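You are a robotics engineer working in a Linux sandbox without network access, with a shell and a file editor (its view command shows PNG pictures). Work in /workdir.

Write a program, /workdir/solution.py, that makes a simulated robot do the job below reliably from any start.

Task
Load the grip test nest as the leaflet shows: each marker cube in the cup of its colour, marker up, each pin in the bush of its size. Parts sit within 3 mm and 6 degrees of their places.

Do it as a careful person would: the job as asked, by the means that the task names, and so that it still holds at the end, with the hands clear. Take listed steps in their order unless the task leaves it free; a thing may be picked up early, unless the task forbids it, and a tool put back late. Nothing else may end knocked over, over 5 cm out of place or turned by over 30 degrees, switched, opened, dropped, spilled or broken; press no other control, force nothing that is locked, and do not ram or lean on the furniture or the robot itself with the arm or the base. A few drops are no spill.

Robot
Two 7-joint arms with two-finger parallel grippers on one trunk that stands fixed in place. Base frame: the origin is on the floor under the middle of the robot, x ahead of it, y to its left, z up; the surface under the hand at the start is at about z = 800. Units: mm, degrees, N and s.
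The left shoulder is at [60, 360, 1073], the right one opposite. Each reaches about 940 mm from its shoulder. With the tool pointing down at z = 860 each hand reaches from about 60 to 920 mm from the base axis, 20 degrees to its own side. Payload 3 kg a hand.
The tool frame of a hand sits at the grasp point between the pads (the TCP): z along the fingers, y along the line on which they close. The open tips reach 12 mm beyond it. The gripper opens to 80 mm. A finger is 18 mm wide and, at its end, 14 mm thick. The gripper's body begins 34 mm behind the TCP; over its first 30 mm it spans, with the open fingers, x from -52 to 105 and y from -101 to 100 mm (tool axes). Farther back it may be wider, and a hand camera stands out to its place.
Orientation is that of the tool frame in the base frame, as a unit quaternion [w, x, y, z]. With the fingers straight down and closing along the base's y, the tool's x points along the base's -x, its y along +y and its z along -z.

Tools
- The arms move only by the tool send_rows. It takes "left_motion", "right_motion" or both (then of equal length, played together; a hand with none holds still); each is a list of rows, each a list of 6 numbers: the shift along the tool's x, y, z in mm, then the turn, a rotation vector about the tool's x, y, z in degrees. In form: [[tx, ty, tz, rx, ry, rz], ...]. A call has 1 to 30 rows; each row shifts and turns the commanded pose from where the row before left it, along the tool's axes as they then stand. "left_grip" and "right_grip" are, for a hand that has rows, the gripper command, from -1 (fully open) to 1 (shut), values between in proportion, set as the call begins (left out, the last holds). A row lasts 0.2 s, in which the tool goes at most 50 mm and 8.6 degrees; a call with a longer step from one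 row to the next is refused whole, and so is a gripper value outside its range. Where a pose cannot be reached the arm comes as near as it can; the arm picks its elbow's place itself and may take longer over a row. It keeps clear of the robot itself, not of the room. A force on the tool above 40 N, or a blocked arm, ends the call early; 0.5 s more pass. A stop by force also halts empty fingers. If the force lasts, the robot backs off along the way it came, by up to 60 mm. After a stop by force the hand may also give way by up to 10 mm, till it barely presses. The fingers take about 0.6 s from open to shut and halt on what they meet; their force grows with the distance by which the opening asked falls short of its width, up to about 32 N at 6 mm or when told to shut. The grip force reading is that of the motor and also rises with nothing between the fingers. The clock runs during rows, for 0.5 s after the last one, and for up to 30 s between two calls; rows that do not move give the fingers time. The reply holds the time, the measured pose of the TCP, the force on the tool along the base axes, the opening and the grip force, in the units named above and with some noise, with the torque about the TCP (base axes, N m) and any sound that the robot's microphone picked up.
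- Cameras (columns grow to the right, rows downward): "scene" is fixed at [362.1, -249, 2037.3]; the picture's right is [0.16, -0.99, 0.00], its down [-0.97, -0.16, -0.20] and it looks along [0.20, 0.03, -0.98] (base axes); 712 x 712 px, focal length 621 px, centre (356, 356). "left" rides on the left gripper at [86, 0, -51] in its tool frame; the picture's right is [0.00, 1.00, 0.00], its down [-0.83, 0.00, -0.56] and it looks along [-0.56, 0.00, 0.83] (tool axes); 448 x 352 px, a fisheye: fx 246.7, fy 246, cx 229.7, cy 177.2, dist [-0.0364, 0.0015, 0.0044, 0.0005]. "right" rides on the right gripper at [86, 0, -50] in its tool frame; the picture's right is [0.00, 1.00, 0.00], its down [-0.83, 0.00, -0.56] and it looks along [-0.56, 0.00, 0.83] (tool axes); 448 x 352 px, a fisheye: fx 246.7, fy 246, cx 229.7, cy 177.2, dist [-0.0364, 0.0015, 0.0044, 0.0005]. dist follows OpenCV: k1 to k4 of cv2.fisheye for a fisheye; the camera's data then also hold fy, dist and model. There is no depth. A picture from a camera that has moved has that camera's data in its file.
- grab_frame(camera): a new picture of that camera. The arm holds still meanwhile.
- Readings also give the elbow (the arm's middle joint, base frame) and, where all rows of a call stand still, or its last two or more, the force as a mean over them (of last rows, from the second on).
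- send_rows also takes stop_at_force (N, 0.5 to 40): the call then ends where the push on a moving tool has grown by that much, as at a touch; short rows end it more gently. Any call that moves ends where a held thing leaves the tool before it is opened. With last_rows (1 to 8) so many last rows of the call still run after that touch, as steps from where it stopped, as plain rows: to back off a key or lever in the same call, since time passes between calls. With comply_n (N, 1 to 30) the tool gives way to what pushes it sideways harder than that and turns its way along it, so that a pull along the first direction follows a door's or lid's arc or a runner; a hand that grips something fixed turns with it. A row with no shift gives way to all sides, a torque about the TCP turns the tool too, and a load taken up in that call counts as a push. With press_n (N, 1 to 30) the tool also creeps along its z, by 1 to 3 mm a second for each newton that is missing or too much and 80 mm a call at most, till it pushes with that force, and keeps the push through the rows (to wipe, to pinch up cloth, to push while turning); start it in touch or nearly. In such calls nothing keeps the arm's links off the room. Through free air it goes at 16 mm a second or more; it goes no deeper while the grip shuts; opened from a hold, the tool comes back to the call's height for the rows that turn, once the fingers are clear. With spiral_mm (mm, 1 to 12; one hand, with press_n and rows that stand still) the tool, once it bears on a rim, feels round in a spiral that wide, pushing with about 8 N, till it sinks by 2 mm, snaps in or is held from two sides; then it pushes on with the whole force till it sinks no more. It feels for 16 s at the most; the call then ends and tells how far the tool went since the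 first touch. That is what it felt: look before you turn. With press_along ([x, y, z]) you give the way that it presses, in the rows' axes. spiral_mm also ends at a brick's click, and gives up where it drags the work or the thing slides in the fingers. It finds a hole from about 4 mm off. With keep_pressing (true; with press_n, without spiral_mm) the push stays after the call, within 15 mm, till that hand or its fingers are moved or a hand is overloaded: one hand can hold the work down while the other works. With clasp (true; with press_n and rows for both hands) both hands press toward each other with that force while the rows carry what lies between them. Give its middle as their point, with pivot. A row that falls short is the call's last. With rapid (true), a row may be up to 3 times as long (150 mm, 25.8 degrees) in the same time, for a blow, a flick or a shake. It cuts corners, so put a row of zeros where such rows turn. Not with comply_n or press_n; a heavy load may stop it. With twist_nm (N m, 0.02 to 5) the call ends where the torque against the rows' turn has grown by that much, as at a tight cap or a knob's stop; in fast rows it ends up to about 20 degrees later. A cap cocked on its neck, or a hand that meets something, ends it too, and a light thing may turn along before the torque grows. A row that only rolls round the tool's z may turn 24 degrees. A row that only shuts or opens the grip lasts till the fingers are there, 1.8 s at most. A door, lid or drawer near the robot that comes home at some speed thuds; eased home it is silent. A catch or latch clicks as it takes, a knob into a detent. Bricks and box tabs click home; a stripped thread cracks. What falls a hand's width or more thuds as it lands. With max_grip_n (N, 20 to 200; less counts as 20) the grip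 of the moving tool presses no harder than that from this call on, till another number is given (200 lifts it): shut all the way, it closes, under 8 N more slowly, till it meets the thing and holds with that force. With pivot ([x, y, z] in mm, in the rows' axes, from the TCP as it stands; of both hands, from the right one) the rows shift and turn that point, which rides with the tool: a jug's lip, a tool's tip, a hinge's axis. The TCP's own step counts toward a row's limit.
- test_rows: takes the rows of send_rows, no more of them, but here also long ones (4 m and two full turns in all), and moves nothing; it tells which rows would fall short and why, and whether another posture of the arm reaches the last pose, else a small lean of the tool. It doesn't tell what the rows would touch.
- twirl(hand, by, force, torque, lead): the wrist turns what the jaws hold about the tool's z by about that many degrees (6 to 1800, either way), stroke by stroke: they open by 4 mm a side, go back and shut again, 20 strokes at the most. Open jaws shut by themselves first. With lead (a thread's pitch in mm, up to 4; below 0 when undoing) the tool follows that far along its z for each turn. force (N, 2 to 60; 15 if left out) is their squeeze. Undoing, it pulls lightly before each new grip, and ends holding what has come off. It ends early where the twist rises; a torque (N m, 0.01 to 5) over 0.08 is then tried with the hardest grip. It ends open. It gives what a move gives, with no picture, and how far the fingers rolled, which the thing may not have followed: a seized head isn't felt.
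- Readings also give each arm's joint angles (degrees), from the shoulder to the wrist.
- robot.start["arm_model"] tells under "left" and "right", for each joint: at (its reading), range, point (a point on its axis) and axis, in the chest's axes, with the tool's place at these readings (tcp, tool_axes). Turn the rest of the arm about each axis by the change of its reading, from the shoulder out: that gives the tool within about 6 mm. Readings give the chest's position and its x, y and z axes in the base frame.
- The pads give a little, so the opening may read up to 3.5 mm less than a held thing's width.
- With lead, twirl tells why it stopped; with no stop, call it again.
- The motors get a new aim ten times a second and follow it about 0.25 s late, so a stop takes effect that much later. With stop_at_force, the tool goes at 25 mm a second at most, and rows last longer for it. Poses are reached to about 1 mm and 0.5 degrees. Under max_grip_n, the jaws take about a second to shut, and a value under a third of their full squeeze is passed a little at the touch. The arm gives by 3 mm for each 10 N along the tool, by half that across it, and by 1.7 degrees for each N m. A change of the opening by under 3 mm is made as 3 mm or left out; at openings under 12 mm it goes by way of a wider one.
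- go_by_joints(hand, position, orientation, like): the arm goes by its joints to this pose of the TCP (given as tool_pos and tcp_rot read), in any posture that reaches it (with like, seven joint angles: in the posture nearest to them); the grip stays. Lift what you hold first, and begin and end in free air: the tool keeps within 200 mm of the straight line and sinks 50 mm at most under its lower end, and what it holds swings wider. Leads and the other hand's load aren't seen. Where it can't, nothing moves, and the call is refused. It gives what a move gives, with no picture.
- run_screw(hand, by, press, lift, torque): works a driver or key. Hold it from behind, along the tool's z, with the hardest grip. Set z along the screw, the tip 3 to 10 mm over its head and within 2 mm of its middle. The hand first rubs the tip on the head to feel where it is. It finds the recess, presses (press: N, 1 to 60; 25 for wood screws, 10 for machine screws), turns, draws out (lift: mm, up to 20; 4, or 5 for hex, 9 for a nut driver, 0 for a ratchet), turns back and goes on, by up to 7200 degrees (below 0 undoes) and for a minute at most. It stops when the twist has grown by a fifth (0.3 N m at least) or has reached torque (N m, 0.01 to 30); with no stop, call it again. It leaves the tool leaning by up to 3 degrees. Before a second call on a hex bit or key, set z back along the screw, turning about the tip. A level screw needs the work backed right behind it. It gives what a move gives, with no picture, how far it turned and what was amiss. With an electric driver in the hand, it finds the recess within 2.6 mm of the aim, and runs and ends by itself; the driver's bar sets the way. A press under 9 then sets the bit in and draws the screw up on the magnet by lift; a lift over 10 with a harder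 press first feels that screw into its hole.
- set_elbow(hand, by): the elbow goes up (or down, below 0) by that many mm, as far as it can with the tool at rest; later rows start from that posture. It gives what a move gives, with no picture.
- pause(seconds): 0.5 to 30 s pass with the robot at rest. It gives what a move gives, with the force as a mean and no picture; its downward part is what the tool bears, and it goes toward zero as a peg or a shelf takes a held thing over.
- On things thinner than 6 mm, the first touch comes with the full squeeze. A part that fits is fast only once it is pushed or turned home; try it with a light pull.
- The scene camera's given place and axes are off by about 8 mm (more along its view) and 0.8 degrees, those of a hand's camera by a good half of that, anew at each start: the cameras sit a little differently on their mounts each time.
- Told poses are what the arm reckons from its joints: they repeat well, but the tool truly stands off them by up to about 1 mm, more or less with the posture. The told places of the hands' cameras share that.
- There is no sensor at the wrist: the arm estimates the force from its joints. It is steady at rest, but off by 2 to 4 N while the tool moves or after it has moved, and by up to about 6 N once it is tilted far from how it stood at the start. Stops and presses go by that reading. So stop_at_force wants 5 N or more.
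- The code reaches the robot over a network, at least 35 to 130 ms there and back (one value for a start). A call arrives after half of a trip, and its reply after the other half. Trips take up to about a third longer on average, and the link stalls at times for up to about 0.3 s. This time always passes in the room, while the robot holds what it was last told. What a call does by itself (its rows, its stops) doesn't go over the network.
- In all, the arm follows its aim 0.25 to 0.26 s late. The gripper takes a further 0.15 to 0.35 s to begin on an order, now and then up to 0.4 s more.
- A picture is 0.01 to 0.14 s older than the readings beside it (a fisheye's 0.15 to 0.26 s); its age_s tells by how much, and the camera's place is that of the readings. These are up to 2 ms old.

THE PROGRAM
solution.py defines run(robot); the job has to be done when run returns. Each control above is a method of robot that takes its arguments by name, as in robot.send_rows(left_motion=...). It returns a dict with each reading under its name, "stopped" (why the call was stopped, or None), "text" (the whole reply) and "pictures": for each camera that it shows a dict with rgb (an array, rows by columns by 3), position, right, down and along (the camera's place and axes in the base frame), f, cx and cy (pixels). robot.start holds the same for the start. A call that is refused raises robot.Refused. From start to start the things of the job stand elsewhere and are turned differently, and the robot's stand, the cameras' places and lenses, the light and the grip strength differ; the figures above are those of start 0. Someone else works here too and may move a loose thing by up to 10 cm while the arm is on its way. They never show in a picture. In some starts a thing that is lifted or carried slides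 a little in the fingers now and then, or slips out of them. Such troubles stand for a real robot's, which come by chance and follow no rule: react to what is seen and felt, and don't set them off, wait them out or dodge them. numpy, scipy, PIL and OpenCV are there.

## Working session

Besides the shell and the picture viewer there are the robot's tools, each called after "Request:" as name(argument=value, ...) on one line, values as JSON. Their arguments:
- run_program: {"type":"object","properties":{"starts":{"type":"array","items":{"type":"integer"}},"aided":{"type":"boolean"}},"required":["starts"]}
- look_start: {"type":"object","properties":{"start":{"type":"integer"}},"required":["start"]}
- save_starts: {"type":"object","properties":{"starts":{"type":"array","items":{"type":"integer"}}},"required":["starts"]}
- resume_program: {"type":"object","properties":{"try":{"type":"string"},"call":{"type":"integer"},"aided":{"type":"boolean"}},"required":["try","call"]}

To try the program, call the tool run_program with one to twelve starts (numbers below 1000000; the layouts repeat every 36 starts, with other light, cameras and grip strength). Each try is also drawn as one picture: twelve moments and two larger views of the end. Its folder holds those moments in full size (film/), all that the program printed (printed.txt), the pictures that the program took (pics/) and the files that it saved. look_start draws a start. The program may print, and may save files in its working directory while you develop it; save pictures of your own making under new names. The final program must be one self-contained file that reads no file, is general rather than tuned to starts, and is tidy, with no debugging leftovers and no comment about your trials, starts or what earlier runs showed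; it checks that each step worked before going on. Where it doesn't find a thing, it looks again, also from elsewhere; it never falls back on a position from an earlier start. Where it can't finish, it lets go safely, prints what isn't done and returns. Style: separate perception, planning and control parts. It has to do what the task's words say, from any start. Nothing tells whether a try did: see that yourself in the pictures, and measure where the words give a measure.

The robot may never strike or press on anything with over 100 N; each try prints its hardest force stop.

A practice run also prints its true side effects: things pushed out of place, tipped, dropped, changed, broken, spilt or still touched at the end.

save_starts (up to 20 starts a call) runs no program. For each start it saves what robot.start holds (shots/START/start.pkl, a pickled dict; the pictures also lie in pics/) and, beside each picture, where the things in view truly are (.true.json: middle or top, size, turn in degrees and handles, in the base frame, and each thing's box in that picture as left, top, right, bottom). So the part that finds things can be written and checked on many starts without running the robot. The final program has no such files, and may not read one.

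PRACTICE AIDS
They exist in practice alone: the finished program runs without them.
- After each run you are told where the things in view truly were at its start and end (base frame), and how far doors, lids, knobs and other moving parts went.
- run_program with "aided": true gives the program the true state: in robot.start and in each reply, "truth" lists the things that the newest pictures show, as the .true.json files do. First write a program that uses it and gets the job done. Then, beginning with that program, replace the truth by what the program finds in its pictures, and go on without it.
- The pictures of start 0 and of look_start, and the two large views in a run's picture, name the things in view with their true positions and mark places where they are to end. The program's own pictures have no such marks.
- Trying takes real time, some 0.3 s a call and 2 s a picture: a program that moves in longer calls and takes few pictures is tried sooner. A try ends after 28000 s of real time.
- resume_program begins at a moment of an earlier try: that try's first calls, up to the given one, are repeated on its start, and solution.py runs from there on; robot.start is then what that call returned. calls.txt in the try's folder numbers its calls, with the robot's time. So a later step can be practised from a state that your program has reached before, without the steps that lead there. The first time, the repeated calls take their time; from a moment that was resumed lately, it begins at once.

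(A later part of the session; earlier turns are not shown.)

```bash
cd /workdir && cat src/e_world.py
```

```text
# ---- What is known about the bench ----

SURE_FIT, CLEAR_FIT, FAIR_FIT, FAINT_FIT = 0.8, 0.72, 0.5, 0.38  # merits
TOLERANCE = (3.0, 6.0)  # mm and degrees, of a part in its seat
SINK = 6.0  # how far a fit may put a part into the bench
SEARCH_Z = TABLE_Z + 18.0  # about the middle of a part that lies loose


def within(misfit, limits):
    return misfit[0] <= limits[0] and misfit[1] <= limits[1]


def search_stances(part):
    """Rotations in which a loose part may have come to rest: the level ones, then leaning ones."""
    if isinstance(part, Cube):
        return [turn(Z, np.arange(0, 90, 15)),
                [turn(Z, way) @ turn(X, tilt) @ turn(Z, yaw)
                 for way in range(0, 360, 45) for tilt in (18, 36) for yaw in (0, 30, 60)]]
    return [[np.eye(3), *turn(Z, np.arange(0, 180, 15)) @ turn(X, 90)],
            [turn(Z, way) @ turn(X, tilt) for way in range(0, 360, 24) for tilt in (25, 50, 72)]]


def top_side(part, place):
    """The direction that would point straight up if the part at that pose lay level."""
    axes = rot(place).T
    if isinstance(part, Cube):
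        axis = axes[np.abs(axes[:, 2]).argmax()]
    else:
        axis = axes[2] if abs(axes[2, 2]) > 0.7 else unit(Z - axes[2, 2] * axes[2])
    return axis * np.sign(axis[2])


def on_table(place):
    return flat(*pos(place)[:2], TABLE_Z, yaw_of(place))


def over_table(part, place):
    """The height of the part's lowest point over the bench."""
    return pos(place)[2] - part.drop(place) - TABLE_Z


def levelled(part, place):
    """The pose, made exactly level if it nearly is."""
    axis = top_side(part, place)
    if angle_between(axis, Z) > 4.0:
        return place
    return pose(pos(place), turn_onto(axis, Z) @ rot(place))


class World:
    """The things on the bench, kept up to date from pictures."""

    def __init__(self):
        self.bench, self.nest, self.rack, self.block = Bench(), Nest(), Rack(), PinBlock()
        self.fixtures = [self.bench, self.nest, self.rack, self.block]
        self.parts = [Cube(name) if name in MARKERS else Pin(name) for name in ORDER]
        self.glanced = {}  # the fixtures' poses as the distant camera last had them
        for part in self.parts:
            if part.name in Rack.POCKETS:
                part.holder = part.store = self.rack
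            if part.name in PinBlock.HOLES:
                part.holder = part.store = self.block

    # Bookkeeping

    def contents(self, holder):
        return [part for part in self.parts if part.holder is holder]

    def to_do(self):
        return [part for part in self.parts if part.holder is not self.nest]

    def solids(self, *without):
        return Boxes.join(thing.solid.placed(thing.pose) for thing in self.fixtures + self.parts
                          if thing.pose is not None and thing not in without)

    def obstacles(self, part=None):
        """All but the part; the furniture's outline draws back from where the part lies."""
        if part is None or part.pose is None:
            return TABLE + self.solids()
        furniture = self.bench.solid.placed(self.bench.pose)
        overlap = np.clip(-part.solid.gap(part.pose, furniture), 0.0, self.bench.MARGIN)
        return TABLE + self.solids(part, self.bench) + furniture.grown(-overlap * (X + Y))

    def inland(self, points):
        """How far the points lie within the edges of the bench."""
        top = self.bench.TOP.placed(self.bench.pose)
        return (top.halves[0] - np.abs(top.local(points)[0]))[:, :2].min(1)

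    def stowed(self, holder):
        """The holder's contents, each with its pose in the holder's axes."""
        return [(part, holder.slot(part) if part.pose is None or holder.pose is None
                 else inverse(holder.pose) @ part.pose) for part in self.contents(holder)]

    def put(self, thing, place):
        """Notes a thing's pose; what it holds goes with it."""
        for part, slot in self.stowed(thing):
            self.put(part, place @ slot)
        thing.pose, thing.whereabouts = place, pos(place)

    def set_holder(self, part, holder):
        part.holder = holder
        self.nest.filled = {seated.name for seated in self.contents(self.nest)}

    def forget(self, part):
        part.pose = None
        self.set_holder(part, None)

    def sits_in(self, part, holder, limits=TOLERANCE):
        return within(part.misfit(part.pose, holder.pose @ holder.slot(part)), limits)

    def at_rest(self, thing):
        """A thing's last pose, set level and to its proper height where that is known."""
        if thing in self.fixtures:
            return on_table(thing.pose)
        place = levelled(thing, thing.pose)
        height = pos(thing.holder.slot(thing))[2] if thing.holder else thing.drop(place)
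        gap = TABLE_Z + height - pos(place)[2]
        return shifted(place, gap * Z) if thing.holder or gap > -3.5 else place

    # Following things from picture to picture

    def guesses(self, thing, view):
        """Rough poses of a thing from one whole picture."""
        if thing is self.bench:
            return level_markers(view, thing.marker, TABLE_Z)
        if thing in (self.rack, self.block) and thing.pose is not None and not self.contents(thing):
            return [on_table(thing.pose) @ flat(x, y, 0)
                    for x in range(-36, 37, 12) for y in (-14, 0, 14)]
        if thing is self.block:
            return block_guesses(view, thing, self.contents(thing))
        if thing in (self.nest, self.rack):
            found = [nest_guess(view, thing)] if thing is self.nest else []
            for part, slot in self.stowed(thing):
                if isinstance(part, Cube):
                    top = slot @ pose(part.HALF * Z)
                    markers = level_markers(view, part.marker, TABLE_Z + pos(top)[2])
                    found += [marker @ inverse(top) for marker in markers]
            return [on_table(place) for place in found]
        if isinstance(thing, Cube):
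            centre = TABLE_Z + thing.HALF if thing.pose is None else pos(thing.pose)[2]
            return [shifted(marker, -thing.HALF * Z)
                    for marker in level_markers(view, thing.marker, centre + thing.HALF)]
        return []

    def sighting(self, thing, views, play=TRACK):
        """The best fit of a thing, near its last pose or else anywhere; None if there is none."""
        contents = self.stowed(thing)
        model = Group(thing, contents, with_edges=thing is self.block) if contents else thing
        best = None
        if thing.pose is not None:
            others = self.solids(thing, *self.contents(thing))
            best = best_of([fit(model, self.at_rest(thing), views, others, play, windows)
                            for windows in (FINE, COARSE)], thing, views)
        if merit(best) < CLEAR_FIT or isinstance(thing, Cube):
            guesses = [guess for view in views for guess in self.guesses(thing, view)]
            edges_to_beat = best.count if merit(best) > FAIR_FIT else 0.0
            fresh = best_of([found for found in fits(model, guesses, views, Boxes(), play)
                             if found.count > edges_to_beat])
            if merit(fresh) > max(merit(best) + 0.05, FAIR_FIT):
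                best = fresh
        return best if merit(best) > FAINT_FIT else None

    def facing(self, thing, place, views):
        """The pose, with a cube turned so that its marker is where the views have it."""
        if isinstance(thing, Cube):
            return with_marker(thing, place, views, self.solids(thing))
        return place

    def see(self, thing, views, play=TRACK, least=FAINT_FIT):
        """Brings a thing up to date, its holder first; False if the views don't show it."""
        if thing.holder:
            self.see(thing.holder, views, np.minimum(play, TRACK))
        found = self.sighting(thing, views, play)
        if merit(found) < least:
            return False
        self.put(thing, self.facing(thing, found.pose, views))
        if thing.holder and not self.sits_in(thing, thing.holder, (8.0, 20.0)):
            self.set_holder(thing, None)
        return True

    def glance(self, view):
        """From a distant view, notes the fixtures that are new or have clearly moved."""
        for thing in self.fixtures:
            found = self.sighting(thing, [view], ON_LEVEL)
            if found:
                before = (thing.pose, self.glanced.get(thing))
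                if not any(within(apart(found.pose, p), (6, 3)) for p in before if p is not None):
                    self.put(thing, found.pose)
                self.glanced[thing] = found.pose

    def confirm(self, part, views):
        """Keeps the part for loaded only if the views show it in its seat."""
        play = freedom(lift=2.0, tilt=5.0) if isinstance(part, Cube) else ON_LEVEL
        if not (self.see(part, views, play) and self.sits_in(part, self.nest)):
            self.forget(part)

    # Finding a part that is lost

    def coloured_spots(self, part, view):
        if part.name not in HUES:
            return []
        patches = colour_patches(view, part.name, SEARCH_Z, self.solids(part).grown(4.0))
        return [patch.mean(0) for patch in patches]

    def leads(self, part, overview, earlier_overviews, arms, searched):
        """Spots on the bench at which a lost part may be, the likeliest first."""
        known = [pos(holder.pose @ holder.slot(part))
                 for holder in (part.store, self.nest) if holder]
        last = known[0] if part.whereabouts is None else part.whereabouts
        leads = [(spot * (1, 1, 0) + SEARCH_Z * Z, 4.0) for spot in (last, *known)]
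        leads += [(spot, 6.0) for spot in self.coloured_spots(part, overview)]
        for age, earlier in enumerate(earlier_overviews):
            for spot, strength in changed_spots(overview, earlier, SEARCH_Z):
                if arms.hide(spot[None], overview.eye)[0]:  # they never park quite alike
                    strength /= 6.0
                leads.append((spot, min(strength, 16.0) / 6.0 ** age))

        def doubt(lead):
            spot, strength = lead
            repeats = sum(np.linalg.norm(spot - other) < 20.0 for other in searched)
            return np.linalg.norm(spot - last) / 150.0 - np.log2(strength) + 2.0 * repeats

        spots, tops = [], (self.bench.TOP + self.bench.SIDE_STAND).placed(self.bench.pose)
        for spot, _ in sorted(leads, key=doubt):
            fresh = all(np.linalg.norm(spot - other) > 15.0 for other in spots)
            if fresh and tops.distance(spot[None]) < 25.0:
                spots.append(spot)
        return spots

    def dropped(self, part, spot, axes):
        """The part with these axes, let down at a spot till it touches."""
        heights = np.arange(TABLE_Z + 130.0, TABLE_Z, -2.0)
        places = pose(spot * (1, 1, 0) + heights[:, None] * Z, axes)
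        touching = part.solid.clearance(places, self.obstacles(part), 5.0) < -1.5
        return places[max(touching.argmax() - 1, 0) if touching.any() else -1]

    def open_holes(self, part):
        """The part's pose in each vacant hole that is wide enough for it."""
        return [holder.pose @ holder.slot(pin) for holder in (self.block, self.nest)
                for pin in self.parts if isinstance(pin, Pin) and isinstance(part, Pin)
                and pin.radius >= part.radius and pin.holder is not holder]

    def could_rest(self, part, place):
        """Whether the part at that pose is borne by something and sunk into nothing."""
        for hole in self.open_holes(part):
            offset = pos(place) - pos(hole)
            if np.hypot(*offset[:2]) < 14.0 and -4.0 < offset[2] < 26.0 and abs(place[2, 2]) > 0.85:
                return True
        height = over_table(part, place)
        if height < -SINK or part.solid.gap(place, self.solids(part, self.bench)) < -3.5:
            return False
        level = angle_between(top_side(part, place), Z) < 6.0
        return (level and height < 3.5) or part.solid.gap(place, self.solids(part)) < 4.0

    def candidates(self, part, views, spot):
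        """Credible fits of a loose part near a spot; the long search only if none is clear."""
        others = self.solids(part)

        def credible(model, guesses, play=ANY_WAY, windows=COARSE):
            return [result for result in fits(model, guesses, views, others, play, 8, windows)
                    if (merit(result) > SURE_FIT and over_table(part, result.pose) > -SINK)
                    or (merit(result) > FAIR_FIT and self.could_rest(part, result.pose))]

        if isinstance(part, Cube):
            markers = [marker for view in views for marker in free_markers(view, part.marker)]
            found = credible(part, [marker @ pose(-part.HALF * Z) for marker in markers])
        else:
            streak = streak_guess(part, spot, views)  # highlights lie above the axis
            lowered = [shifted(streak, -depth * Z) for depth in (0.0, 1.5, 3.0, 5.0)]
            holes = [shifted(hole, lift * Z) for hole in self.open_holes(part) for lift in (0, 15)
                     if np.linalg.norm(pos(hole) - spot) < 72.0]
            found = credible(part, [streak, *holes])
            found += credible(part, lowered, SHIFT_ONLY, COARSE[1:])
        body = Die(part.name) if isinstance(part, Cube) else part
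        spots = [spot, *(spot + 12.0 * way for way in (X, Y, -X, -Y))]
        spots += self.coloured_spots(part, views[0])[:2]
        if isinstance(part, Cube):
            spots += colour_peaks(part.name, spot, views)
        for stances in search_stances(part):
            if not any(merit(result) > CLEAR_FIT for result in found):
                guesses = [self.dropped(part, point, axes) for axes in stances for point in spots]
                found += credible(body, guesses)
        return found

    def discover(self, part, views, spot):
        """Looks for a loose part near a spot, however it may stand, lie or lean."""
        for holder in (self.nest, self.rack, self.block):
            if holder.solid.placed(holder.pose).distance(spot[None]) < 70.0:
                self.see(holder, views, ON_LEVEL)
        best = best_of(self.candidates(part, views, spot), part, views)
        if best is None:
            return False
        place = levelled(part, self.facing(part, best.pose, views))
        best = fit(part, place, views, self.solids(part), SHIFT_ONLY, FINE)
        if merit(best) < FAINT_FIT:
            return False
        self.put(part, best.pose)
        for holder in filter(None, (part.store, self.nest)):
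            if self.sits_in(part, holder, TOLERANCE if holder is self.nest else (5.0, 6.0)):
                self.set_holder(part, holder)
        return True

    # How the cameras sit

    def calibrate_hand(self, things, views):
        """Finds how a hand's camera sits from several views of these things, which stand level."""
        mount, lead = views[0].mount, things[0]
        mount.offset = np.eye(4)
        sightings = [self.sighting(lead, [view], UPRIGHT) for view in views]
        if None in sightings:
            return False
        # Each view has the thing off its true place by the same shift in the camera's axes.
        terms = np.concatenate([np.c_[X, Y, -rot(view.camera)] for view in views])
        height = pos(self.at_rest(lead))[2]
        seen = np.concatenate([pos(found.pose) - height * Z for found in sightings])
        solution = np.linalg.lstsq(terms, seen, rcond=None)[0]
        if np.abs(terms @ solution - seen).max() > 5.0:
            return False
        mount.offset = pose(solution[2:])
        whole = lead.holder or lead
        self.put(whole, shifted(whole.pose, np.r_[solution[:2] - pos(lead.pose)[:2], 0.0]))
        things = [thing for thing in things if self.see(thing, views, ON_LEVEL)]
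        if not things:
            return False
        guesses = [(thing, thing.pose) for thing in things]
        results = fit_together(guesses, views, self.solids(*things),
                               freedom(lift=0.3, tilt=0.05), (3.0, *FINE), mount)
        for thing, result in zip(things, results):
            self.put(thing, result.pose)
        return merit(results[0]) > FAIR_FIT

    def calibrate_scene(self, view, known):
        """Finds how the fixed camera sits from things that the hands' cameras have measured."""
        found = self.sighting(known[0], [view], ON_LEVEL)
        if found:
            error = pos(known[0].pose) - pos(found.pose)
            view.mount.offset = view.mount.offset @ pose(error @ rot(view.camera))
            fit_together([(thing, thing.pose) for thing in known], [view], Boxes(),
                         freedom(0.3, 0.3, 0.01, 0.05), COARSE, view.mount)
        for thing in self.fixtures:
            if thing not in known:
                self.see(thing, [view], ON_LEVEL)
        self.glanced = {}
        self.glance(view)


# ---- A part in the fingers ----

# Its play along and about three axes: level between the pads, across them, and downward.
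# A pin shows little of its distance, so the height at which it was gripped has to stand in.
STEADY = {Cube: np.array([2.0, 1.0, 2.0, 0.4, 1.5, 0.4]),
          Pin: np.array([2.0, 1.0, 0.05, 0.3, 0.03, 0.3])}
SLID = np.array([1.0, 1.0, 15.0, 0.3, 0.03, 0.3])
SWUNG = np.array([3.0, 1.0, 6.0, 0.3, 25.0, 0.3])


def clamped(part, grip):
    """A part's pose in the tool's axes once the pads have centred and squared it."""
    axes = rot(grip).T
    if isinstance(part, Cube) or part.by_its_ends(grip):
        normal = axes[np.abs(axes[:, 1]).argmax()]
        squaring = turn_onto(normal, np.sign(normal[1]) * Y)
    else:
        squaring = turn_onto(axes[2], unit(axes[2] * (1, 0, 1)))
    return pose(pos(grip) * (1, 0, 1), squaring @ rot(grip))


def see_held(part, grip, view, others):
    """The part's pose in the tool's axes, also where it has slid or swung between the pads."""
    down = unit(-rot(view.tool)[2] * (1, 0, 1))
    axes = rot(view.tool) @ np.c_[np.cross(Y, down), Y, down]
    foot = transform(inverse(grip), pos(grip) + part.drop(view.tool @ grip) * down)
    if isinstance(part, Pin) and others.hide(transform(view.tool @ grip, [foot]), view.eye)[0]:
        return grip
    slides = [pose(a * down) for a in range(-12, 25, 4)]
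    swings = [pose(a * down, turn(Y, b)) for a in (0, 6, 12) for b in range(-80, 81, 10)]
    best = fit(part, view.tool @ grip, [view], others, STEADY[type(part)], COARSE[1:], axes)
    for moves, play, lead in ((slides, SLID, 0.08), (swings, SWUNG, 0.15)):
        guesses = [view.tool @ move @ grip for move in moves]
        moved = best_of(fits(part, guesses, [view], others, play, axes=axes))
        feet = np.array([transform(at, foot) for at in (view.tool @ grip, moved.pose)])
        rows_apart = np.ptp(view.project(feet)[:, 1])  # the pads allow no move to the side
        if (merit(moved) > max(merit(best) + lead, FAINT_FIT) and rows_apart > 3.5
                and not within(part.misfit(moved.pose, best.pose), (2.5, 5.0))):
            best = moved
    if merit(best) < FAINT_FIT:
        return grip
    if isinstance(part, Pin):  # its lower end is the one that counts
        hidden = others + BETWEEN_FINGERS.placed(view.tool)
        best = fit(part, best.pose, [view], hidden, STEADY[Pin], COARSE[1:], axes)
    return inverse(view.tool) @ best.pose
```

```bash
cd /workdir && cat src/g_control.py
```

```text
# ======================================================================================
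# Control
# ======================================================================================

STILL = [[0.0] * 6]
ROWS_PER_CALL = 30
TOUCH_FORCE, PUSH_FORCE = 7.0, 10.0
ATTEMPTS = 24  # picks, carries and setbacks in one round
ROUNDS = 6  # for each part; one that comes to a dead end counts double
NEAR_NEST = 260.0  # from its middle, of a fall that may upset what is loaded
SWEEP = [(x, y, SEARCH_Z) for y in (-800.0, -500.0, -200.0, 100.0, 400.0) for x in (450.0, 780.0)]


class Setback(Exception):
    """A step did not work, but the job can go on from a fresh look."""

    blame = 7.0  # the cost, in planning, of trying the same pose again


class Slip(Setback):
    """The part has left the fingers, which says little against the way it was held."""

    blame = 2.0


class Blocked(Setback):
    """The hand has met something where the way should have been free."""


class DeadEnd(Exception):
    """More tries of the same kind would not help with a part."""


class Stuck(DeadEnd):
    """No hand can take the part where it lies."""


class Arm:
    """One arm with its gripper and camera, and the part that it holds."""

    def __init__(self, robot, hand):
        self.robot, self.hand, self.mount = robot, hand, Mount()
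        self.part = self.grip = None
        self.caution = 0.0  # added to the room that its paths leave
        self.misses = 0  # how often the part has failed to go down in its present grip
        self.note(robot.start)
        camera = View(robot.start["pictures"][hand], self.mount).told
        self.tool_from_camera = inverse(camera) @ self.tool

    def note(self, reply):
        w, x, y, z = reply[f"{self.hand}_tcp_rot"]
        axes = Rotation.from_quat((x, y, z, w)).as_matrix()
        self.tool = pose(reply[f"{self.hand}_tool_pos"], axes)
        self.opening = reply[f"{self.hand}_width"]
        self.joints = np.array(reply[f"{self.hand}_joint angles"])

    def call(self, control, **arguments):
        try:
            return getattr(self.robot, control)(**arguments)
        except self.robot.Refused as refusal:
            raise Setback(f"the robot refused {control}: {refusal}") from refusal

    def look(self):
        picture = self.call("grab_frame", camera=self.hand)["pictures"][self.hand]
        return View(picture, self.mount, self.tool_from_camera, self.opening)

    # Moving

    def send(self, rows, opening=None, **options):
        """Plays the rows and returns why they were stopped, if they were."""
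        if opening is not None:
            options[f"{self.hand}_grip"] = 1.0 - opening / 40.0
        for first in range(0, len(rows), ROWS_PER_CALL):
            options[f"{self.hand}_motion"] = rows[first:first + ROWS_PER_CALL]
            reply = self.call("send_rows", **options)
            self.note(reply)
            if self.part and self.opening < self.part.width(self.grip) - 4.5:
                self.part.whereabouts = pos(self.tool)
                self.part = self.grip = None
                raise Slip("it slipped out of the fingers")
            if reply["stopped"]:
                return reply["stopped"]
        return None

    def follow(self, poses, step=20.0, opening=None, **options):
        """Goes through the poses in free air."""
        rows = rows_along(np.array([self.tool, *poses]), step) + STILL
        allowed = 8.0 + apart(self.tool, poses[-1])[0] / 80  # rows go by the tool's own axes
        stopped = self.send(rows, opening, **options)
        if stopped or not within(apart(self.tool, poses[-1]), (allowed, 4.0)):
            self.send(STILL * 3)
            self.caution += 25.0
            raise Blocked(stopped or f"the {self.hand} arm fell short of its aim")

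    def sink_to(self, goal):
        """Goes slowly down to the goal, ready to stop at a touch."""
        self.follow([goal], 5.0, stop_at_force=TOUCH_FORCE)

    def reaches(self, path):
        rows = rows_along(np.array([self.tool, *path]), 120.0, 25.0)[:ROWS_PER_CALL]
        return "fall short" not in self.call("test_rows", **{f"{self.hand}_motion": rows})["text"]

    def travel(self, goal, world, opening=None, onward=()):
        """Goes over everything on the bench to the goal, or to as low above it as is safe.

        It takes a way from whose end the arm can go on to the onward poses.
        """
        body = gripper(max(self.opening, opening or 0.0)) + WRIST_SWEEP
        obstacles = world.obstacles()
        if self.part:
            body += self.part.solid.placed(self.grip)
            obstacles += obstacles.placed(pose(SLIDE * Z))
        obstacles += keep_out(world, self.part)
        margin = min(self.caution, 100.0) + (16.0 if self.part else 24.0)
        for other_way, bend in itertools.product((False, True), (0.0, 0.5, 1.0)):
            path = plan_path(self.hand, self.tool, self.joints[-1], goal, body, obstacles, margin,
                             bend, other_way)
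            if self.reaches([*path, *onward]):
                return self.follow(path, 30.0 if self.part else 45.0, opening)
        raise Setback(f"the way is out of the {self.hand} arm's reach")

    def go_over(self, goal, above, world, opening=None):
        """Travels to a pose above the goal, in a posture that lets the arm go down to it."""
        self.travel(above, world, opening, [goal])
        if forearm_gap(self.hand, goal[None], *self.joints[5:, None], world.obstacles()) < 5.0:
            raise Setback(f"the {self.hand} forearm would come down on something")

    def park(self, world):
        """Goes out of the way, and brings back an elbow that has wandered."""
        home = PARKED[self.hand]
        if apart(self.tool, home)[0] > 20.0:
            self.travel(home, world)
        if np.abs(self.joints - PARKED_JOINTS).max() > 6.0:
            x, y, z, w = Rotation.from_matrix(rot(home)).as_quat().tolist()
            self.note(self.call("go_by_joints", hand=self.hand, position=pos(home).tolist(),
                                orientation=[w, x, y, z], like=PARKED_JOINTS))

    def rise(self, height):
        self.follow([drawn_back(self.tool, height)], 18.0)

    def feel_along(self, shift, step):
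        """Goes slowly by the shift, or till it touches something."""
        poses = np.array([self.tool, shifted(self.tool, shift)])
        self.send(rows_along(poses, step), stop_at_force=TOUCH_FORCE)

    def press_down(self):
        self.send(STILL * 15, press_n=PUSH_FORCE, press_along=(-rot(self.tool)[2]).tolist())

    def height_over(self, goal):
        return pos(self.tool)[2] - pos(goal)[2]

    # Handling a part

    def take(self, part, place, grasp):
        """Lowers the open fingers round the part at that place, grips it and lifts it."""
        self.follow([drawn_back(grasp, 55.0)])
        self.feel_along(pos(grasp) - pos(self.tool), 3.5)
        if self.height_over(grasp) > 3.0:
            self.rise(65.0 - self.height_over(grasp))
            raise Setback("the fingers met something on the way down")
        grip = clamped(part, inverse(self.tool) @ place)
        opened = self.opening
        self.send(STILL * 6, opening=0.0)
        if not -4.0 < self.opening - part.width(grip) < 2.0:
            self.send(STILL * 4, opening=opened)
            self.rise(65.0)
            raise Setback("the fingers did not close on it squarely")
        self.part, self.grip, self.misses = part, grip, 0
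        self.rise(36.0)

    def line_up(self, goal):
        """Sinks in short steps till the foot of the held part is right over its place."""
        foot = pos(self.grip) - self.part.drop(goal @ self.grip) * rot(goal)[2]
        for _ in range(3):
            error = (transform(goal, foot) - transform(self.tool, foot)) * (1, 1, 0)
            if np.linalg.norm(error) > 0.4:
                self.follow([shifted(self.tool, 0.6 * error - 1.7 * Z)])

    def set_down(self, goal, depth):
        """Lowers the held part by feel; depth is that of its seat, or 0 on the bench."""
        lowest, highest = (-6.5, depth / 2) if depth else (-SLIDE, 14.0 + 3.0 * self.misses)
        self.feel_along((lowest - 2.5 - self.height_over(goal)) * Z, 2.2)
        if depth and self.height_over(goal) > highest:  # it may be on the chamfer
            self.press_down()
        if not lowest < self.height_over(goal) < highest:
            self.misses += 1
            self.rise(depth + 25.0 - self.height_over(goal))
            raise Setback("it did not come to rest at the height of its place")

    def let_go(self):
        opening = open_for(self.part, self.grip)
        self.part = self.grip = None
        self.send(STILL * 4, opening=opening)
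        self.rise(65.0)


class Job:
    """Surveys the bench, loads the parts one by one and checks the result."""

    def __init__(self, robot):
        self.world, self.scene_mount = World(), Mount()
        self.arms = {hand: Arm(robot, hand) for hand in HANDS}
        self.first_overview = self.overview_before_part = None
        self.trials, self.searched = [], defaultdict(list)

    def holding_arm(self):
        return next((arm for arm in self.arms.values() if arm.part), None)

    def make_way_for(self, hand):
        """Parks the arms that hold nothing, all but the one named."""
        for arm in self.arms.values():
            if arm.hand != hand and not arm.part:
                arm.park(self.world)

    @contextlib.contextmanager
    def trying(self, arm, tool):
        """Holds a setback against the tool pose at which it came about."""
        try:
            yield
        except Setback as setback:
            self.trials.append(Trial(arm.hand, tool, setback.blame))
            raise

    @staticmethod
    def persist(step, tries=4):
        """Repeats a step that meets with a setback."""
        for _ in range(tries - 1):
            try:
                return step()
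            except Setback as setback:
                print(f"Trying again: {setback}")
        return step()

    # Looking

    def scene_view(self):
        """A picture of the whole bench with the arms out of the way."""
        self.make_way_for(None)
        reply = self.arms["right"].call("grab_frame", camera="scene")
        return View(reply["pictures"]["scene"], self.scene_mount)

    def overview(self):
        view = self.scene_view()
        self.world.glance(view)
        return view

    def look_round(self, target, headings=(-60, 0, 60), distance=230.0, hand=None):
        """Views of a point from several sides, by the given hand or else the nearer one."""
        hand = hand or min(HANDS, key=lambda side: np.linalg.norm(target - SHOULDERS[side]))
        self.make_way_for(hand)
        views = []
        for heading in headings:
            vantage = plan_view(self.world, hand, target, heading, distance)
            if vantage is not None:
                with contextlib.suppress(Setback):
                    self.arms[hand].travel(vantage, self.world, opening=80.0)
                    views.append(self.arms[hand].look())
        return views

    def sweep(self):
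        """Views of the whole bench from the hands, one after the other."""
        for point in np.array(SWEEP):
            yield from self.look_round(point, (0,), 330.0)

    def survey(self):
        """Finds the fixtures, and how the three cameras sit."""
        world = self.world
        self.overview()
        for thing in world.fixtures:
            if thing.pose is None and not any(world.see(thing, [v], UPRIGHT) for v in self.sweep()):
                raise Setback(f"the {thing.name} was not found")
        racked, measured = world.contents(world.rack), []
        for hand, things, beside in (("right", [world.nest], world.bench),
                                     ("left", racked or [world.rack], world.block)):
            middle = np.mean([pos(thing.pose) for thing in things], axis=0)
            views = self.look_round(middle, (-50, 0, 50), 260.0, hand)
            if len(views) < 2 or not world.calibrate_hand(things, views):
                raise Setback(f"the {hand} camera's views do not agree")
            measured += things
            if world.see(beside, views, ON_LEVEL, CLEAR_FIT):
                measured.append(beside)
        self.first_overview = self.overview_before_part = self.scene_view()
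        world.calibrate_scene(self.first_overview, measured)
        for part in world.contents(None):
            world.see(part, [self.first_overview], ON_LEVEL)

    def search_at(self, part, spot):
        self.searched[part].append(spot)
        views = self.look_round(spot)
        return bool(views) and self.world.discover(part, views, spot)

    def find(self, part):
        """Follows up what the overview suggests, then goes over the whole bench."""
        earlier = [self.overview_before_part, self.first_overview]
        leads = self.world.leads(part, self.overview(), earlier, PARKED_ARMS, self.searched[part])
        if any(self.search_at(part, spot) for spot in leads[:8]):
            return
        for view in self.sweep():
            leads = self.world.coloured_spots(part, view)
            if any(self.search_at(part, spot) for spot in leads[:2]):
                return
        raise DeadEnd("it was not found")

    def inspect(self):
        world = self.world
        self.overview()
        views = self.look_round(pos(world.nest.pose) + 40.0 * Z, (-40, 40), hand="right")
        if not views:
            raise Setback("the nest could not be looked at")
        for part in world.contents(world.nest):
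            world.confirm(part, views)

    def nest_upset_by(self, part):
        """Whether the part has knocked others out of their seats in its fall."""
        nest = self.world.nest
        loaded = self.world.contents(nest)
        if loaded and np.hypot(*(part.whereabouts - pos(nest.pose))[:2]) < NEAR_NEST:
            self.persist(self.inspect)
        return any(other.holder is not nest for other in loaded)

    # Loading

    def choose_transfer(self, part, to_seat):
        """The next carry; the part is searched for where it is lost or seems out of reach."""
        for _ in range(2):
            if part.pose is not None:
                plan = plan_transfer(self.world, part, self.trials, to_seat)
                if plan:
                    return plan
                self.world.forget(part)
            self.find(part)
        plan = plan_transfer(self.world, part, self.trials, to_seat)
        if plan is None:
            raise Stuck("no hand can take it where it lies")
        return plan

    def fetch(self, part, to_seat):
        """Picks the part up, after a look from just above it."""
        world = self.world
        for _ in range(4):
            plan = self.choose_transfer(part, to_seat)
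            if to_seat and part.holder is world.nest:
                return
            self.make_way_for(plan.hand)
            arm, expected = self.arms[plan.hand], part.pose
            grasp = expected @ inverse(plan.grip)
            with self.trying(arm, grasp):
                arm.go_over(grasp, drawn_back(grasp, 70.0), world, plan.opening)
                if not world.see(part, [arm.look()]):
                    self.overview()
                    if within(part.misfit(part.pose, expected), (6.0, 6.0)):
                        world.forget(part)
                    continue
                place = world.at_rest(part)
                grasp = place @ inverse(plan.grip)
                clear = gripper(plan.opening).gap(grasp, world.obstacles(part)) > 0
                if clear and within(apart(place, expected), (6.0, 6.0)):
                    world.forget(part)
                    return arm.take(part, place, grasp)
        raise Setback("it does not stay in one place")

    def aim(self, arm, plan, nest_at_planning):
        """Looks at the held part and the nest; returns the tool pose that puts it in place."""
        view, nest = arm.look(), self.world.nest
        arm.grip = see_held(arm.part, arm.grip, view, self.world.solids().grown(2.0))
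        target = plan.target
        if plan.seated:
            view.hand += arm.part.solid.grown(1.0).placed(view.tool @ arm.grip)
            if not self.world.see(nest, [view], ON_LEVEL if arm.part.round else TRACK):
                arm.caution += 50.0
                raise Setback("the nest is not in sight")
            target = nest.pose @ inverse(nest_at_planning) @ target
        return target @ inverse(arm.grip)

    def approach(self, arm, plan, depth):
        """Brings the part close over its place; returns the goal, or None if that has changed."""
        nest, planned = self.world.nest.pose, plan.target @ inverse(arm.grip)
        arm.go_over(planned, shifted(planned, (depth + 20.0) * Z), self.world)
        rough = self.aim(arm, plan, nest)
        if not within(apart(rough, planned), (10.0, 6.0)):
            return None
        arm.sink_to(shifted(rough, (depth + HOVER) * Z))
        if not plan.seated:
            return rough
        goal = self.aim(arm, plan, nest)
        if not within(apart(goal, rough), (4.0, 2.0)):
            return None
        arm.line_up(goal)
        return goal

    def deliver(self, arm, to_seat):
        """Puts the held part into its seat or on the bench; False if that needs a new plan."""
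        world, part = self.world, arm.part
        plan = plan_place(world, part, arm.hand, arm.grip[None], np.zeros(1), pos(arm.tool),
                          self.trials, to_seat and arm.misses < 2)
        if plan is None:
            raise Setback("there is no place for it")
        depth = world.nest.depth(part) if plan.seated else 0.0
        with self.trying(arm, plan.target @ inverse(arm.grip)):
            goal = self.approach(arm, plan, depth)
            if goal is None:
                return False
            arm.set_down(goal, depth)
        world.put(part, goal @ arm.grip)
        world.set_holder(part, world.nest if plan.seated else None)
        arm.let_go()
        if plan.seated:
            world.confirm(part, [arm.look()])
        else:
            self.trials.append(Trial(None, part.pose, REGRASP_COST))
        return True

    def move(self, part, to_seat=True):
        """Brings the part into its seat or else onto a bare spot, going on after setbacks."""
        self.trials = []
        for arm in self.arms.values():
            arm.caution = 0.0
        self.overview_before_part = self.persist(self.overview)
        for _ in range(ATTEMPTS):
            try:
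                if self.holding_arm():
                    self.searched[part].clear()
                    if self.deliver(self.holding_arm(), to_seat) and not to_seat:
                        return
                elif to_seat and part.holder is self.world.nest:
                    return
                else:
                    self.fetch(part, to_seat)
            except Setback as setback:
                print(f"{part.name}: {setback}")
                if isinstance(setback, Blocked):
                    with contextlib.suppress(Setback):
                        self.overview()
                if isinstance(setback, Slip) and self.nest_upset_by(part):
                    return
        self.empty_hands()
        raise DeadEnd("there were too many setbacks")

    def load(self, part):
        """Seats the part; one that lies between loaded parts is first dug out from among them."""
        try:
            self.move(part)
        except Stuck:
            blockers = in_the_way(self.world, part)
            if not blockers:
                raise
            print(f"{part.name}: making room by taking out", ", ".join(b.name for b in blockers))
            for other in [*blockers, part]:
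                self.move(other, to_seat=False)

    def load_all(self):
        """Keeps loading the first part in the leaflet's order that is not in the nest.

        Parts that have gone astray are all found first, so that no hand runs into them.
        """
        rounds = Counter()
        while pending := [part for part in self.world.to_do() if rounds[part] < ROUNDS]:
            lost = [part for part in pending if part.pose is None]
            part, step = (lost[0], self.find) if lost else (pending[0], self.load)
            rounds[part] += 1
            try:
                step(part)
            except (DeadEnd, Setback) as trouble:
                rounds[part] += 1
                print(f"{part.name}: {trouble}")
            if not self.world.to_do():
                self.persist(self.inspect)

    def empty_hands(self):
        """Sets down a part that is still held: on a bare spot, or else straight below."""
        for _ in range(4):
            if self.holding_arm():
                with contextlib.suppress(Setback):
                    self.deliver(self.holding_arm(), to_seat=False)
        arm = self.holding_arm()
        if arm:
            with contextlib.suppress(Setback):
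                arm.feel_along((TABLE_Z - pos(arm.tool)[2]) * Z, 3.5)
                arm.let_go()

    def run(self):
        try:
            self.persist(self.survey)
            self.load_all()
        except Setback as setback:
            print(f"Stopping: {setback}")
        self.empty_hands()
        for arm in self.arms.values():
            with contextlib.suppress(Setback):
                arm.park(self.world)
        names = ", ".join(part.name for part in self.world.to_do())
        print(f"Not done. Not in the nest: {names}." if names else "All parts are in the nest.")


def run(robot):
    Job(robot).run()
```

```bash
cd /workdir && cat src/b_shapes.py
```

```text
# ======================================================================================
# The things: their solid shapes, and the edges that they show to a camera.
# ======================================================================================

TABLE_Z = 800.0
ORDER = ("blue", "yellow", "red", "green", "orange", "copper", "steel", "brass")
HUES = {"blue": (-126, 25), "yellow": (45, 10), "red": (3, 9), "green": (129, 25),
        "orange": (20, 8), "copper": (21, 10), "brass": (40, 10)}  # middle and spread
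HUE_AXES = np.array([[1.0, -0.5, -0.5], [0.0, 0.866, -0.866]])
MARKERS = {"blue": "11011 01110 01010 01011 11100", "yellow": "11100 00101 10110 01001 11011",
           "red": "10110 01101 11001 00111 10010", "green": "01101 10011 00110 11100 01011",
           "orange": "00111 11010 01001 10101 01110"}
BENCH_MARKER = "011100 001000 100100 000001 010010 111011"
PIN_RADII = {"copper": 10.5, "steel": 6.5, "brass": 8.5}

BRIGHTER = np.ones(3) / 3.0
EITHER_WAY = np.zeros(3)

# Samples of edges: where they are, their direction, a direction into their inner side and how
# the colour changes toward that side (EITHER_WAY where that depends on light and background).
Edges = namedtuple("Edges", "points along inward contrast")


def edges(points, along, inward, contrast):
    return Edges(*np.broadcast_arrays(points, along, inward, contrast))


def join_edges(groups):
    return Edges(*(np.concatenate(field) for field in zip(*groups)))


def place_edges(group, frame):
    return Edges(transform(frame, group.points), group.along @ rot(frame).T,
                 group.inward @ rot(frame).T, group.contrast)


def pick_edges(group, keep):
    return Edges(*(field[keep] for field in group))


def line(middle, along, half, inward, contrast, count=7):
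    steps = np.linspace(-half, half, count)[:, None]
    return edges(middle + steps * along, along, inward, contrast)


def circle(centre, radius, contrast, count=20):
    """A level circle, whose inner side is toward its centre."""
    outward = turn(Z, np.arange(count) * 360.0 / count) @ X
    return edges(centre + radius * outward, np.cross(Z, outward), -outward, contrast)


def tint(name):
    """The change of colour from grey toward a thing's own."""
    if name not in HUES:
        return EITHER_WAY
    return unit(turn(Z, HUES[name][0])[:2, 0] @ HUE_AXES)


def box_edges(half, eye, outline, crease, count=7):
    """The outline and the creases of a box round the origin."""
    groups = []
    for u, v, along in ((X, Y, Z), (X, Z, Y), (Y, Z, X)):
        for a, b in itertools.product((u, -u), (v, -v)):
            middle = (a + b) * half
            facing = np.array([a, b]) @ unit(eye - middle)
            if facing.max() > 0.12 and np.abs(facing).min() > 0.03:
                inward = -b if facing[0] > facing[1] else -a
                contrast = crease if facing.min() > 0 else outline
                groups.append(line(middle, along, 0.8 * half @ along, inward, contrast, count))
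    return join_edges(groups)


class Marker:
    """A square black and white pattern in the plane z = 0, with a black frame on white."""

    def __init__(self, rows, side):
        self.bits = np.array([[int(c) for c in row] for row in rows.split()], np.uint8)
        self.side = side
        cells = np.pad(np.pad(self.bits, 1), 1, constant_values=1).astype(float)
        step, mid = side / (len(cells) - 2), (len(cells) - 1) / 2
        groups = []
        for (di, dj), across, along in (((0, 1), X, Y), ((1, 0), -Y, X)):
            for (i, j), change in np.ndenumerate(np.diff(cells, axis=dj)):
                if change:
                    middle = step * np.array([j + dj / 2 - mid, mid - i - di / 2, 0.0])
                    groups.append(edges(middle[None], along, across * change, BRIGHTER))
        self.pattern = join_edges(groups)
        rows, columns = np.indices(cells.shape).reshape(2, -1)
        self.centres = step * np.c_[columns - mid, mid - rows, 0 * rows]
        self.white = cells.ravel() > 0
        self.corners = side / 2 * np.array([[-1, 1, 0], [1, 1, 0], [1, -1, 0], [-1, -1, 0]])


class Thing:
    """Something on the bench: its pose (None while not known) and the thing that holds it."""

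    solid = Boxes()
    convex, round = True, False

    def __init__(self, name):
        self.name, self.pose, self.holder = name, None, None
        self.store = None  # the holder in which it belongs before the job
        self.whereabouts = None  # the point at which it was last seen or felt

    def edges(self, eye):
        """The edges that face an eye; both in the thing's own axes."""
        raise NotImplementedError


class Die(Thing):
    """The coloured body of a cube, whichever way its marker faces."""

    HALF = 19.0
    solid = Boxes(np.eye(4), [HALF] * 3)

    def width(self, grip):
        return 2 * self.HALF

    def edges(self, eye):
        return box_edges(np.full(3, self.HALF - 0.35), eye, tint(self.name), EITHER_WAY, 9)


class Cube(Die):
    """A die with its marker on the face toward +z."""

    def __init__(self, name):
        super().__init__(name)
        self.marker = Marker(MARKERS[name], 28.0)

    def misfit(self, place, wanted):
        """How far, in mm and degrees, the cube at one pose is from another."""
        return apart(place, wanted)

    def drop(self, place):
        """How far its lowest point lies below its middle."""
        return self.HALF * np.abs(rot(place)[2]).sum()

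    def edges(self, eye):
        body = super().edges(eye)
        if unit(eye - self.HALF * Z)[2] < 0.2:
            return pick_edges(body, body.contrast.any(1))
        body = pick_edges(body, body.contrast.any(1) & (body.points[:, 2] < self.HALF - 1))
        return join_edges([body, place_edges(self.marker.pattern, pose(self.HALF * Z))])


class Pin(Thing):
    """A metal cylinder along z whose ends are alike."""

    HALF = 30.0
    CHAMFER = 0.8
    round = True

    def __init__(self, name):
        super().__init__(name)
        self.radius = PIN_RADII[name]
        self.solid = Boxes.column(self.radius, (-self.HALF, self.HALF))

    @staticmethod
    def by_its_ends(grip):
        return abs(grip[1, 2]) > 0.8

    def width(self, grip):
        """Its size between the pads, given its pose in the tool's axes."""
        return 2 * (self.HALF if self.by_its_ends(grip) else self.radius)

    def misfit(self, place, wanted):
        """How far, in mm and degrees, the pin at one pose is from another."""
        angle = angle_between(rot(place)[:, 2], rot(wanted)[:, 2])
        return np.linalg.norm(pos(place) - pos(wanted)), min(angle, 180.0 - angle)

    def drop(self, place):
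        """How far its lowest point lies below its middle."""
        return self.HALF * abs(place[2, 2]) + self.radius * np.hypot(*place[:2, 2])

    def edges(self, eye):
        groups, colour = [], tint(self.name)
        off_axis = np.hypot(*eye[:2])
        if off_axis > 2 * self.radius:
            spread = np.degrees(np.arccos(self.radius / off_axis))
            for outward in turn(Z, [spread, -spread]) @ (eye * (1, 1, 0) / off_axis):
                groups.append(line(self.radius * outward, Z, self.HALF - 3, -outward, colour, 19))
        inset = self.CHAMFER / 2
        for end in (Z, -Z):
            rim = circle(end * (self.HALF - inset), self.radius - inset, colour)
            sight = unit(eye - rim.points)
            wall, cap = -np.sum(sight * rim.inward, 1), sight @ end
            far_side = pick_edges(rim, (wall < -0.1) & (cap > 0.1))
            near_side = pick_edges(rim, (wall > 0.1) & (cap < -0.05))
            crease = pick_edges(rim, (wall > 0.1) & (cap > 0.35))
            groups += [far_side, edges(near_side.points, near_side.along, -end, colour),
                       edges(*crease[:3], EITHER_WAY)]
        return join_edges(groups)


class Nest(Thing):
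    """The plate with its cups and bushes; the origin is on the table under its middle."""

    PLATE = (98.0, 125.0, 8.0)
    CUPS = {"blue": (0.0, -25.5, 842.0, 45.0), "yellow": (-61.0, 35.5, 826.0, 30.0),
            "red": (61.0, 35.5, 826.0, 0.0), "green": (-61.0, -86.5, 812.0, 15.0),
            "orange": (61.0, -86.5, 812.0, -30.0)}
    CUP_INNER, CUP_OUTER, CUP_DEPTH = 20.25, 23.6, 12.0
    BUSHES = {"copper": (-60.0, 102.45), "steel": (0.0, 102.45), "brass": (60.0, 102.45)}
    BUSH_PLAY, BUSH_WALL, BUSH_TOP, BUSH_FLOOR = 0.35, 4.4, 29.4, 8.0
    convex = False

    def __init__(self):
        super().__init__("nest")
        self.filled = set()
        x, y, top = self.PLATE
        inner, outer = self.CUP_INNER, self.CUP_OUTER
        solids = [Boxes.span((-x, x), (-y, y), (0, top))]
        for name in self.CUPS:
            floor = self.cup(name)
            solids.append(Boxes.span((-outer, outer), (-outer, outer), (-pos(floor)[2], 0), floor))
            solids += [Boxes.span((inner, outer), (-outer, outer), (0, self.CUP_DEPTH),
                                  floor @ flat(0, 0, 0, a)) for a in (0, 90, 180, 270)]
        for name, place in self.BUSHES.items():
            solids.append(Boxes.column(self.bore(name) + self.BUSH_WALL, (0, self.BUSH_TOP),
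                                       flat(*place, 0)))
        self.solid = Boxes.join(solids)

    def cup(self, name):
        x, y, floor, yaw = self.CUPS[name]
        return flat(x, y, floor - TABLE_Z, yaw)

    def bore(self, name):
        return PIN_RADII[name] + self.BUSH_PLAY

    def slot(self, part):
        """Where a part belongs, in the nest's axes."""
        if part.name in self.CUPS:
            return self.cup(part.name) @ pose(part.HALF * Z)
        return flat(*self.BUSHES[part.name], self.BUSH_FLOOR + part.HALF)

    def seat(self, part):
        return self.pose @ self.slot(part)

    def depth(self, part):
        """How deep a part sits in its seat."""
        return self.CUP_DEPTH if part.name in self.CUPS else self.BUSH_TOP - self.BUSH_FLOOR

    def edges(self, eye):
        groups = []
        for name, quarter in itertools.product(self.CUPS, (0, 90, 180, 270)):
            frame = self.cup(name) @ flat(0, 0, 0, quarter)
            groups.append(place_edges(self.wall_edges(name, transform(inverse(frame), eye)), frame))
        for name, place in self.BUSHES.items():
            top = np.array([*place, self.BUSH_TOP])
            outer = circle(top, self.bore(name) + self.BUSH_WALL, -BRIGHTER)
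            wall = -np.sum(unit(eye - outer.points) * outer.inward, 1)
            groups += [pick_edges(outer, wall < -0.03),
                       edges(*pick_edges(outer, wall > 0.15)[:3], BRIGHTER)]
            if name not in self.filled:
                groups.append(circle(top, self.bore(name), -BRIGHTER))
        return join_edges(groups)

    def wall_edges(self, name, eye):
        """Where the colour of the cup wall at +x ends, on its outer and its inner side."""
        groups, top = [], self.CUP_DEPTH * Z
        for x, outward in ((self.CUP_OUTER, X), (self.CUP_INNER, -X)):
            if (eye - x * X) @ outward > 0:
                groups.append(line(x * X, Y, 15.0, Z - outward, tint(name)))
            else:
                groups.append(line(x * X + top, Y, 15.0, -outward, tint(name)))
        return join_edges(groups[:1] if name in self.filled else groups)


class PinBlock(Thing):
    """The block in which the pins are stored; the origin is on the table under its middle."""

    HALVES = np.array([65.0, 25.0, 15.0])
    HOLES = {"copper": 42.0, "steel": 0.0, "brass": -42.0}
    FLOOR = 6.0
    solid = Boxes(pose(HALVES[2] * Z), HALVES)

    def __init__(self):
        super().__init__("pin block")

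    def slot(self, pin):
        """A pin in its hole, in the block's axes."""
        return flat(self.HOLES[pin.name], 0, self.FLOOR + pin.HALF)

    def edges(self, eye):
        middle = self.HALVES[2] * Z
        body = box_edges(self.HALVES - 0.3, eye - middle, EITHER_WAY, EITHER_WAY, 12)
        return place_edges(body, pose(middle))


class Rack(Thing):
    """The tray with six pockets for cubes; the origin is on the table under its middle."""

    HALVES = np.array([110.0, 77.0, 11.0])
    PITCH, POCKET, FLOOR = 66.0, 22.0, 8.0
    POCKETS = {"yellow": (-66.0, 33.0), "orange": (0.0, 33.0),
               "red": (-66.0, -33.0), "green": (0.0, -33.0)}
    convex = False

    def __init__(self):
        super().__init__("rack")
        (x, y, _), top, rib = self.HALVES, 2 * self.HALVES[2], self.PITCH / 2 - self.POCKET
        solids = [Boxes.span((-x, x), (-y, y), (0, self.FLOOR))]
        solids += [Boxes.span((-x, x), (v - rib, v + rib), (0, top)) for v in (-66, 0, 66)]
        solids += [Boxes.span((u - rib, u + rib), (-y, y), (0, top)) for u in (-99, -33, 33, 99)]
        self.solid = Boxes.join(solids)

    def slot(self, cube):
        """A cube in its pocket, in the rack's axes."""
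        return flat(*self.POCKETS[cube.name], self.FLOOR + cube.HALF)

    def edges(self, eye):
        middle = self.HALVES[2] * Z
        groups = [place_edges(box_edges(self.HALVES, eye - middle, EITHER_WAY, EITHER_WAY, 12),
                              pose(middle))]
        for u, v, out in itertools.product((-66, 0, 66), (-33, 33), (X, Y, -X, -Y)):
            rim = np.array([u, v, 2 * self.HALVES[2]]) + self.POCKET * out
            groups.append(line(rim, np.cross(Z, out), 14.0, out, BRIGHTER, 4))
        return join_edges(groups)


class Group(Thing):
    """A holder with its contents, which hide some of its edges and may add their own."""

    convex = False

    def __init__(self, holder, contents, with_edges):
        super().__init__(holder.name)
        members = [(holder, np.eye(4)), *contents]
        self.shown = members if with_edges else members[:1]
        self.solid = Boxes.join(thing.solid.placed(place) for thing, place in members)

    def edges(self, eye):
        return join_edges(place_edges(thing.edges(transform(inverse(place), eye)), place)
                          for thing, place in self.shown)


class Bench(Thing):
    """The bench and its furniture, in the axes of the large marker in its corner."""

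    TOP = Boxes.span((-1193, 56), (-630, 255), (-30, 0))
    SIDE_STAND = Boxes.span((56, 400), (-240, 320), (-30, 0))
    marker = Marker(BENCH_MARKER, 82.0)
    MARGIN = 12.0  # by which the outlines below may be too wide
    solid = Boxes.join([
        Boxes.span((-484, -54), (0, 40), (0, 300), pose((0, 23, 0), turn(X, -28))),  # leaflet
        Boxes.span((-13, 13), (-75, 75), (0, 17), flat(-506, 97, 0, -6.5)),  # pen
        Boxes.span((-842, -570), (-6, 150), (0, 50)),  # console
        Boxes.span((-835, -580), (20, 120), (0, 80)),  # its controls
        Boxes.span((-842, -570), (110, 160), (0, 125)),  # its display
        Boxes.span((-65, 65), (-50, 50), (0, 15), flat(-891, -277, 0, 4)),  # chequered board
        Boxes.span((-1186, -1006), (-348, -118), (0, 18)),  # scale
        Boxes.span((-1065, -1017), (-343, -295), (0, 26)),  # its button
        Boxes.span((-1156, -1052), (-80, -4), (0, 32)),  # sponge
        Boxes.span((-1166, -1071), (15, 105), (0, 260)),  # spray bottle
        Boxes.span((-1186, -936), (175, 255), (0, 115))])  # socket

    def __init__(self):
        super().__init__("bench")

    def edges(self, eye):
        return self.marker.pattern


TABLE = Boxes.span((0, 1600), (-1600, 1600), (TABLE_Z - 300, TABLE_Z))

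# The hand, in the tool's axes.
PALM = Boxes.span((-25, 25), (-103, 103), (-56, -34))
WRIST = Boxes.join([Boxes.span((-32, 32), (-107, 107), (-155, -56)),
                    Boxes.span((-53, -28), (-19, 19), (-86, -43)),
                    Boxes.span((-47, 47), (-47, 47), (-270, -100))])
WRIST_SWEEP = Boxes.column(165.0, (-240, -175))  # where the forearm's end may be, in any posture
BETWEEN_FINGERS = Boxes.span((-25, 25), (-25, 25), (-40, -4))
FOREARM_AT_REST = Boxes.span((-160, 560), (-130, 130), (-400, -140))
CAMERA = pose((86.0, 0.0, -51.0), turn(Y, -34.0))
CAMERA_BODY = (Boxes.span((-14, 14), (-14, 14), (-26, 1), CAMERA)
               + Boxes.span((30, 90), (-8, 8), (-105, -62)))


def gripper(opening):
    return Boxes.join([PALM, WRIST, CAMERA_BODY, fingers(opening)])


def fingers(opening):
    steps = ((9.5, (0, 15), (-10, 12)), (10, (7, 21), (-18, -10)), (11, (9, 27), (-35, -18)))
    return Boxes.join(Boxes.span((-x, x), side * (opening / 2 + np.array(ys)), zs)
                      for side in (1, -1) for x, ys, zs in steps)
```

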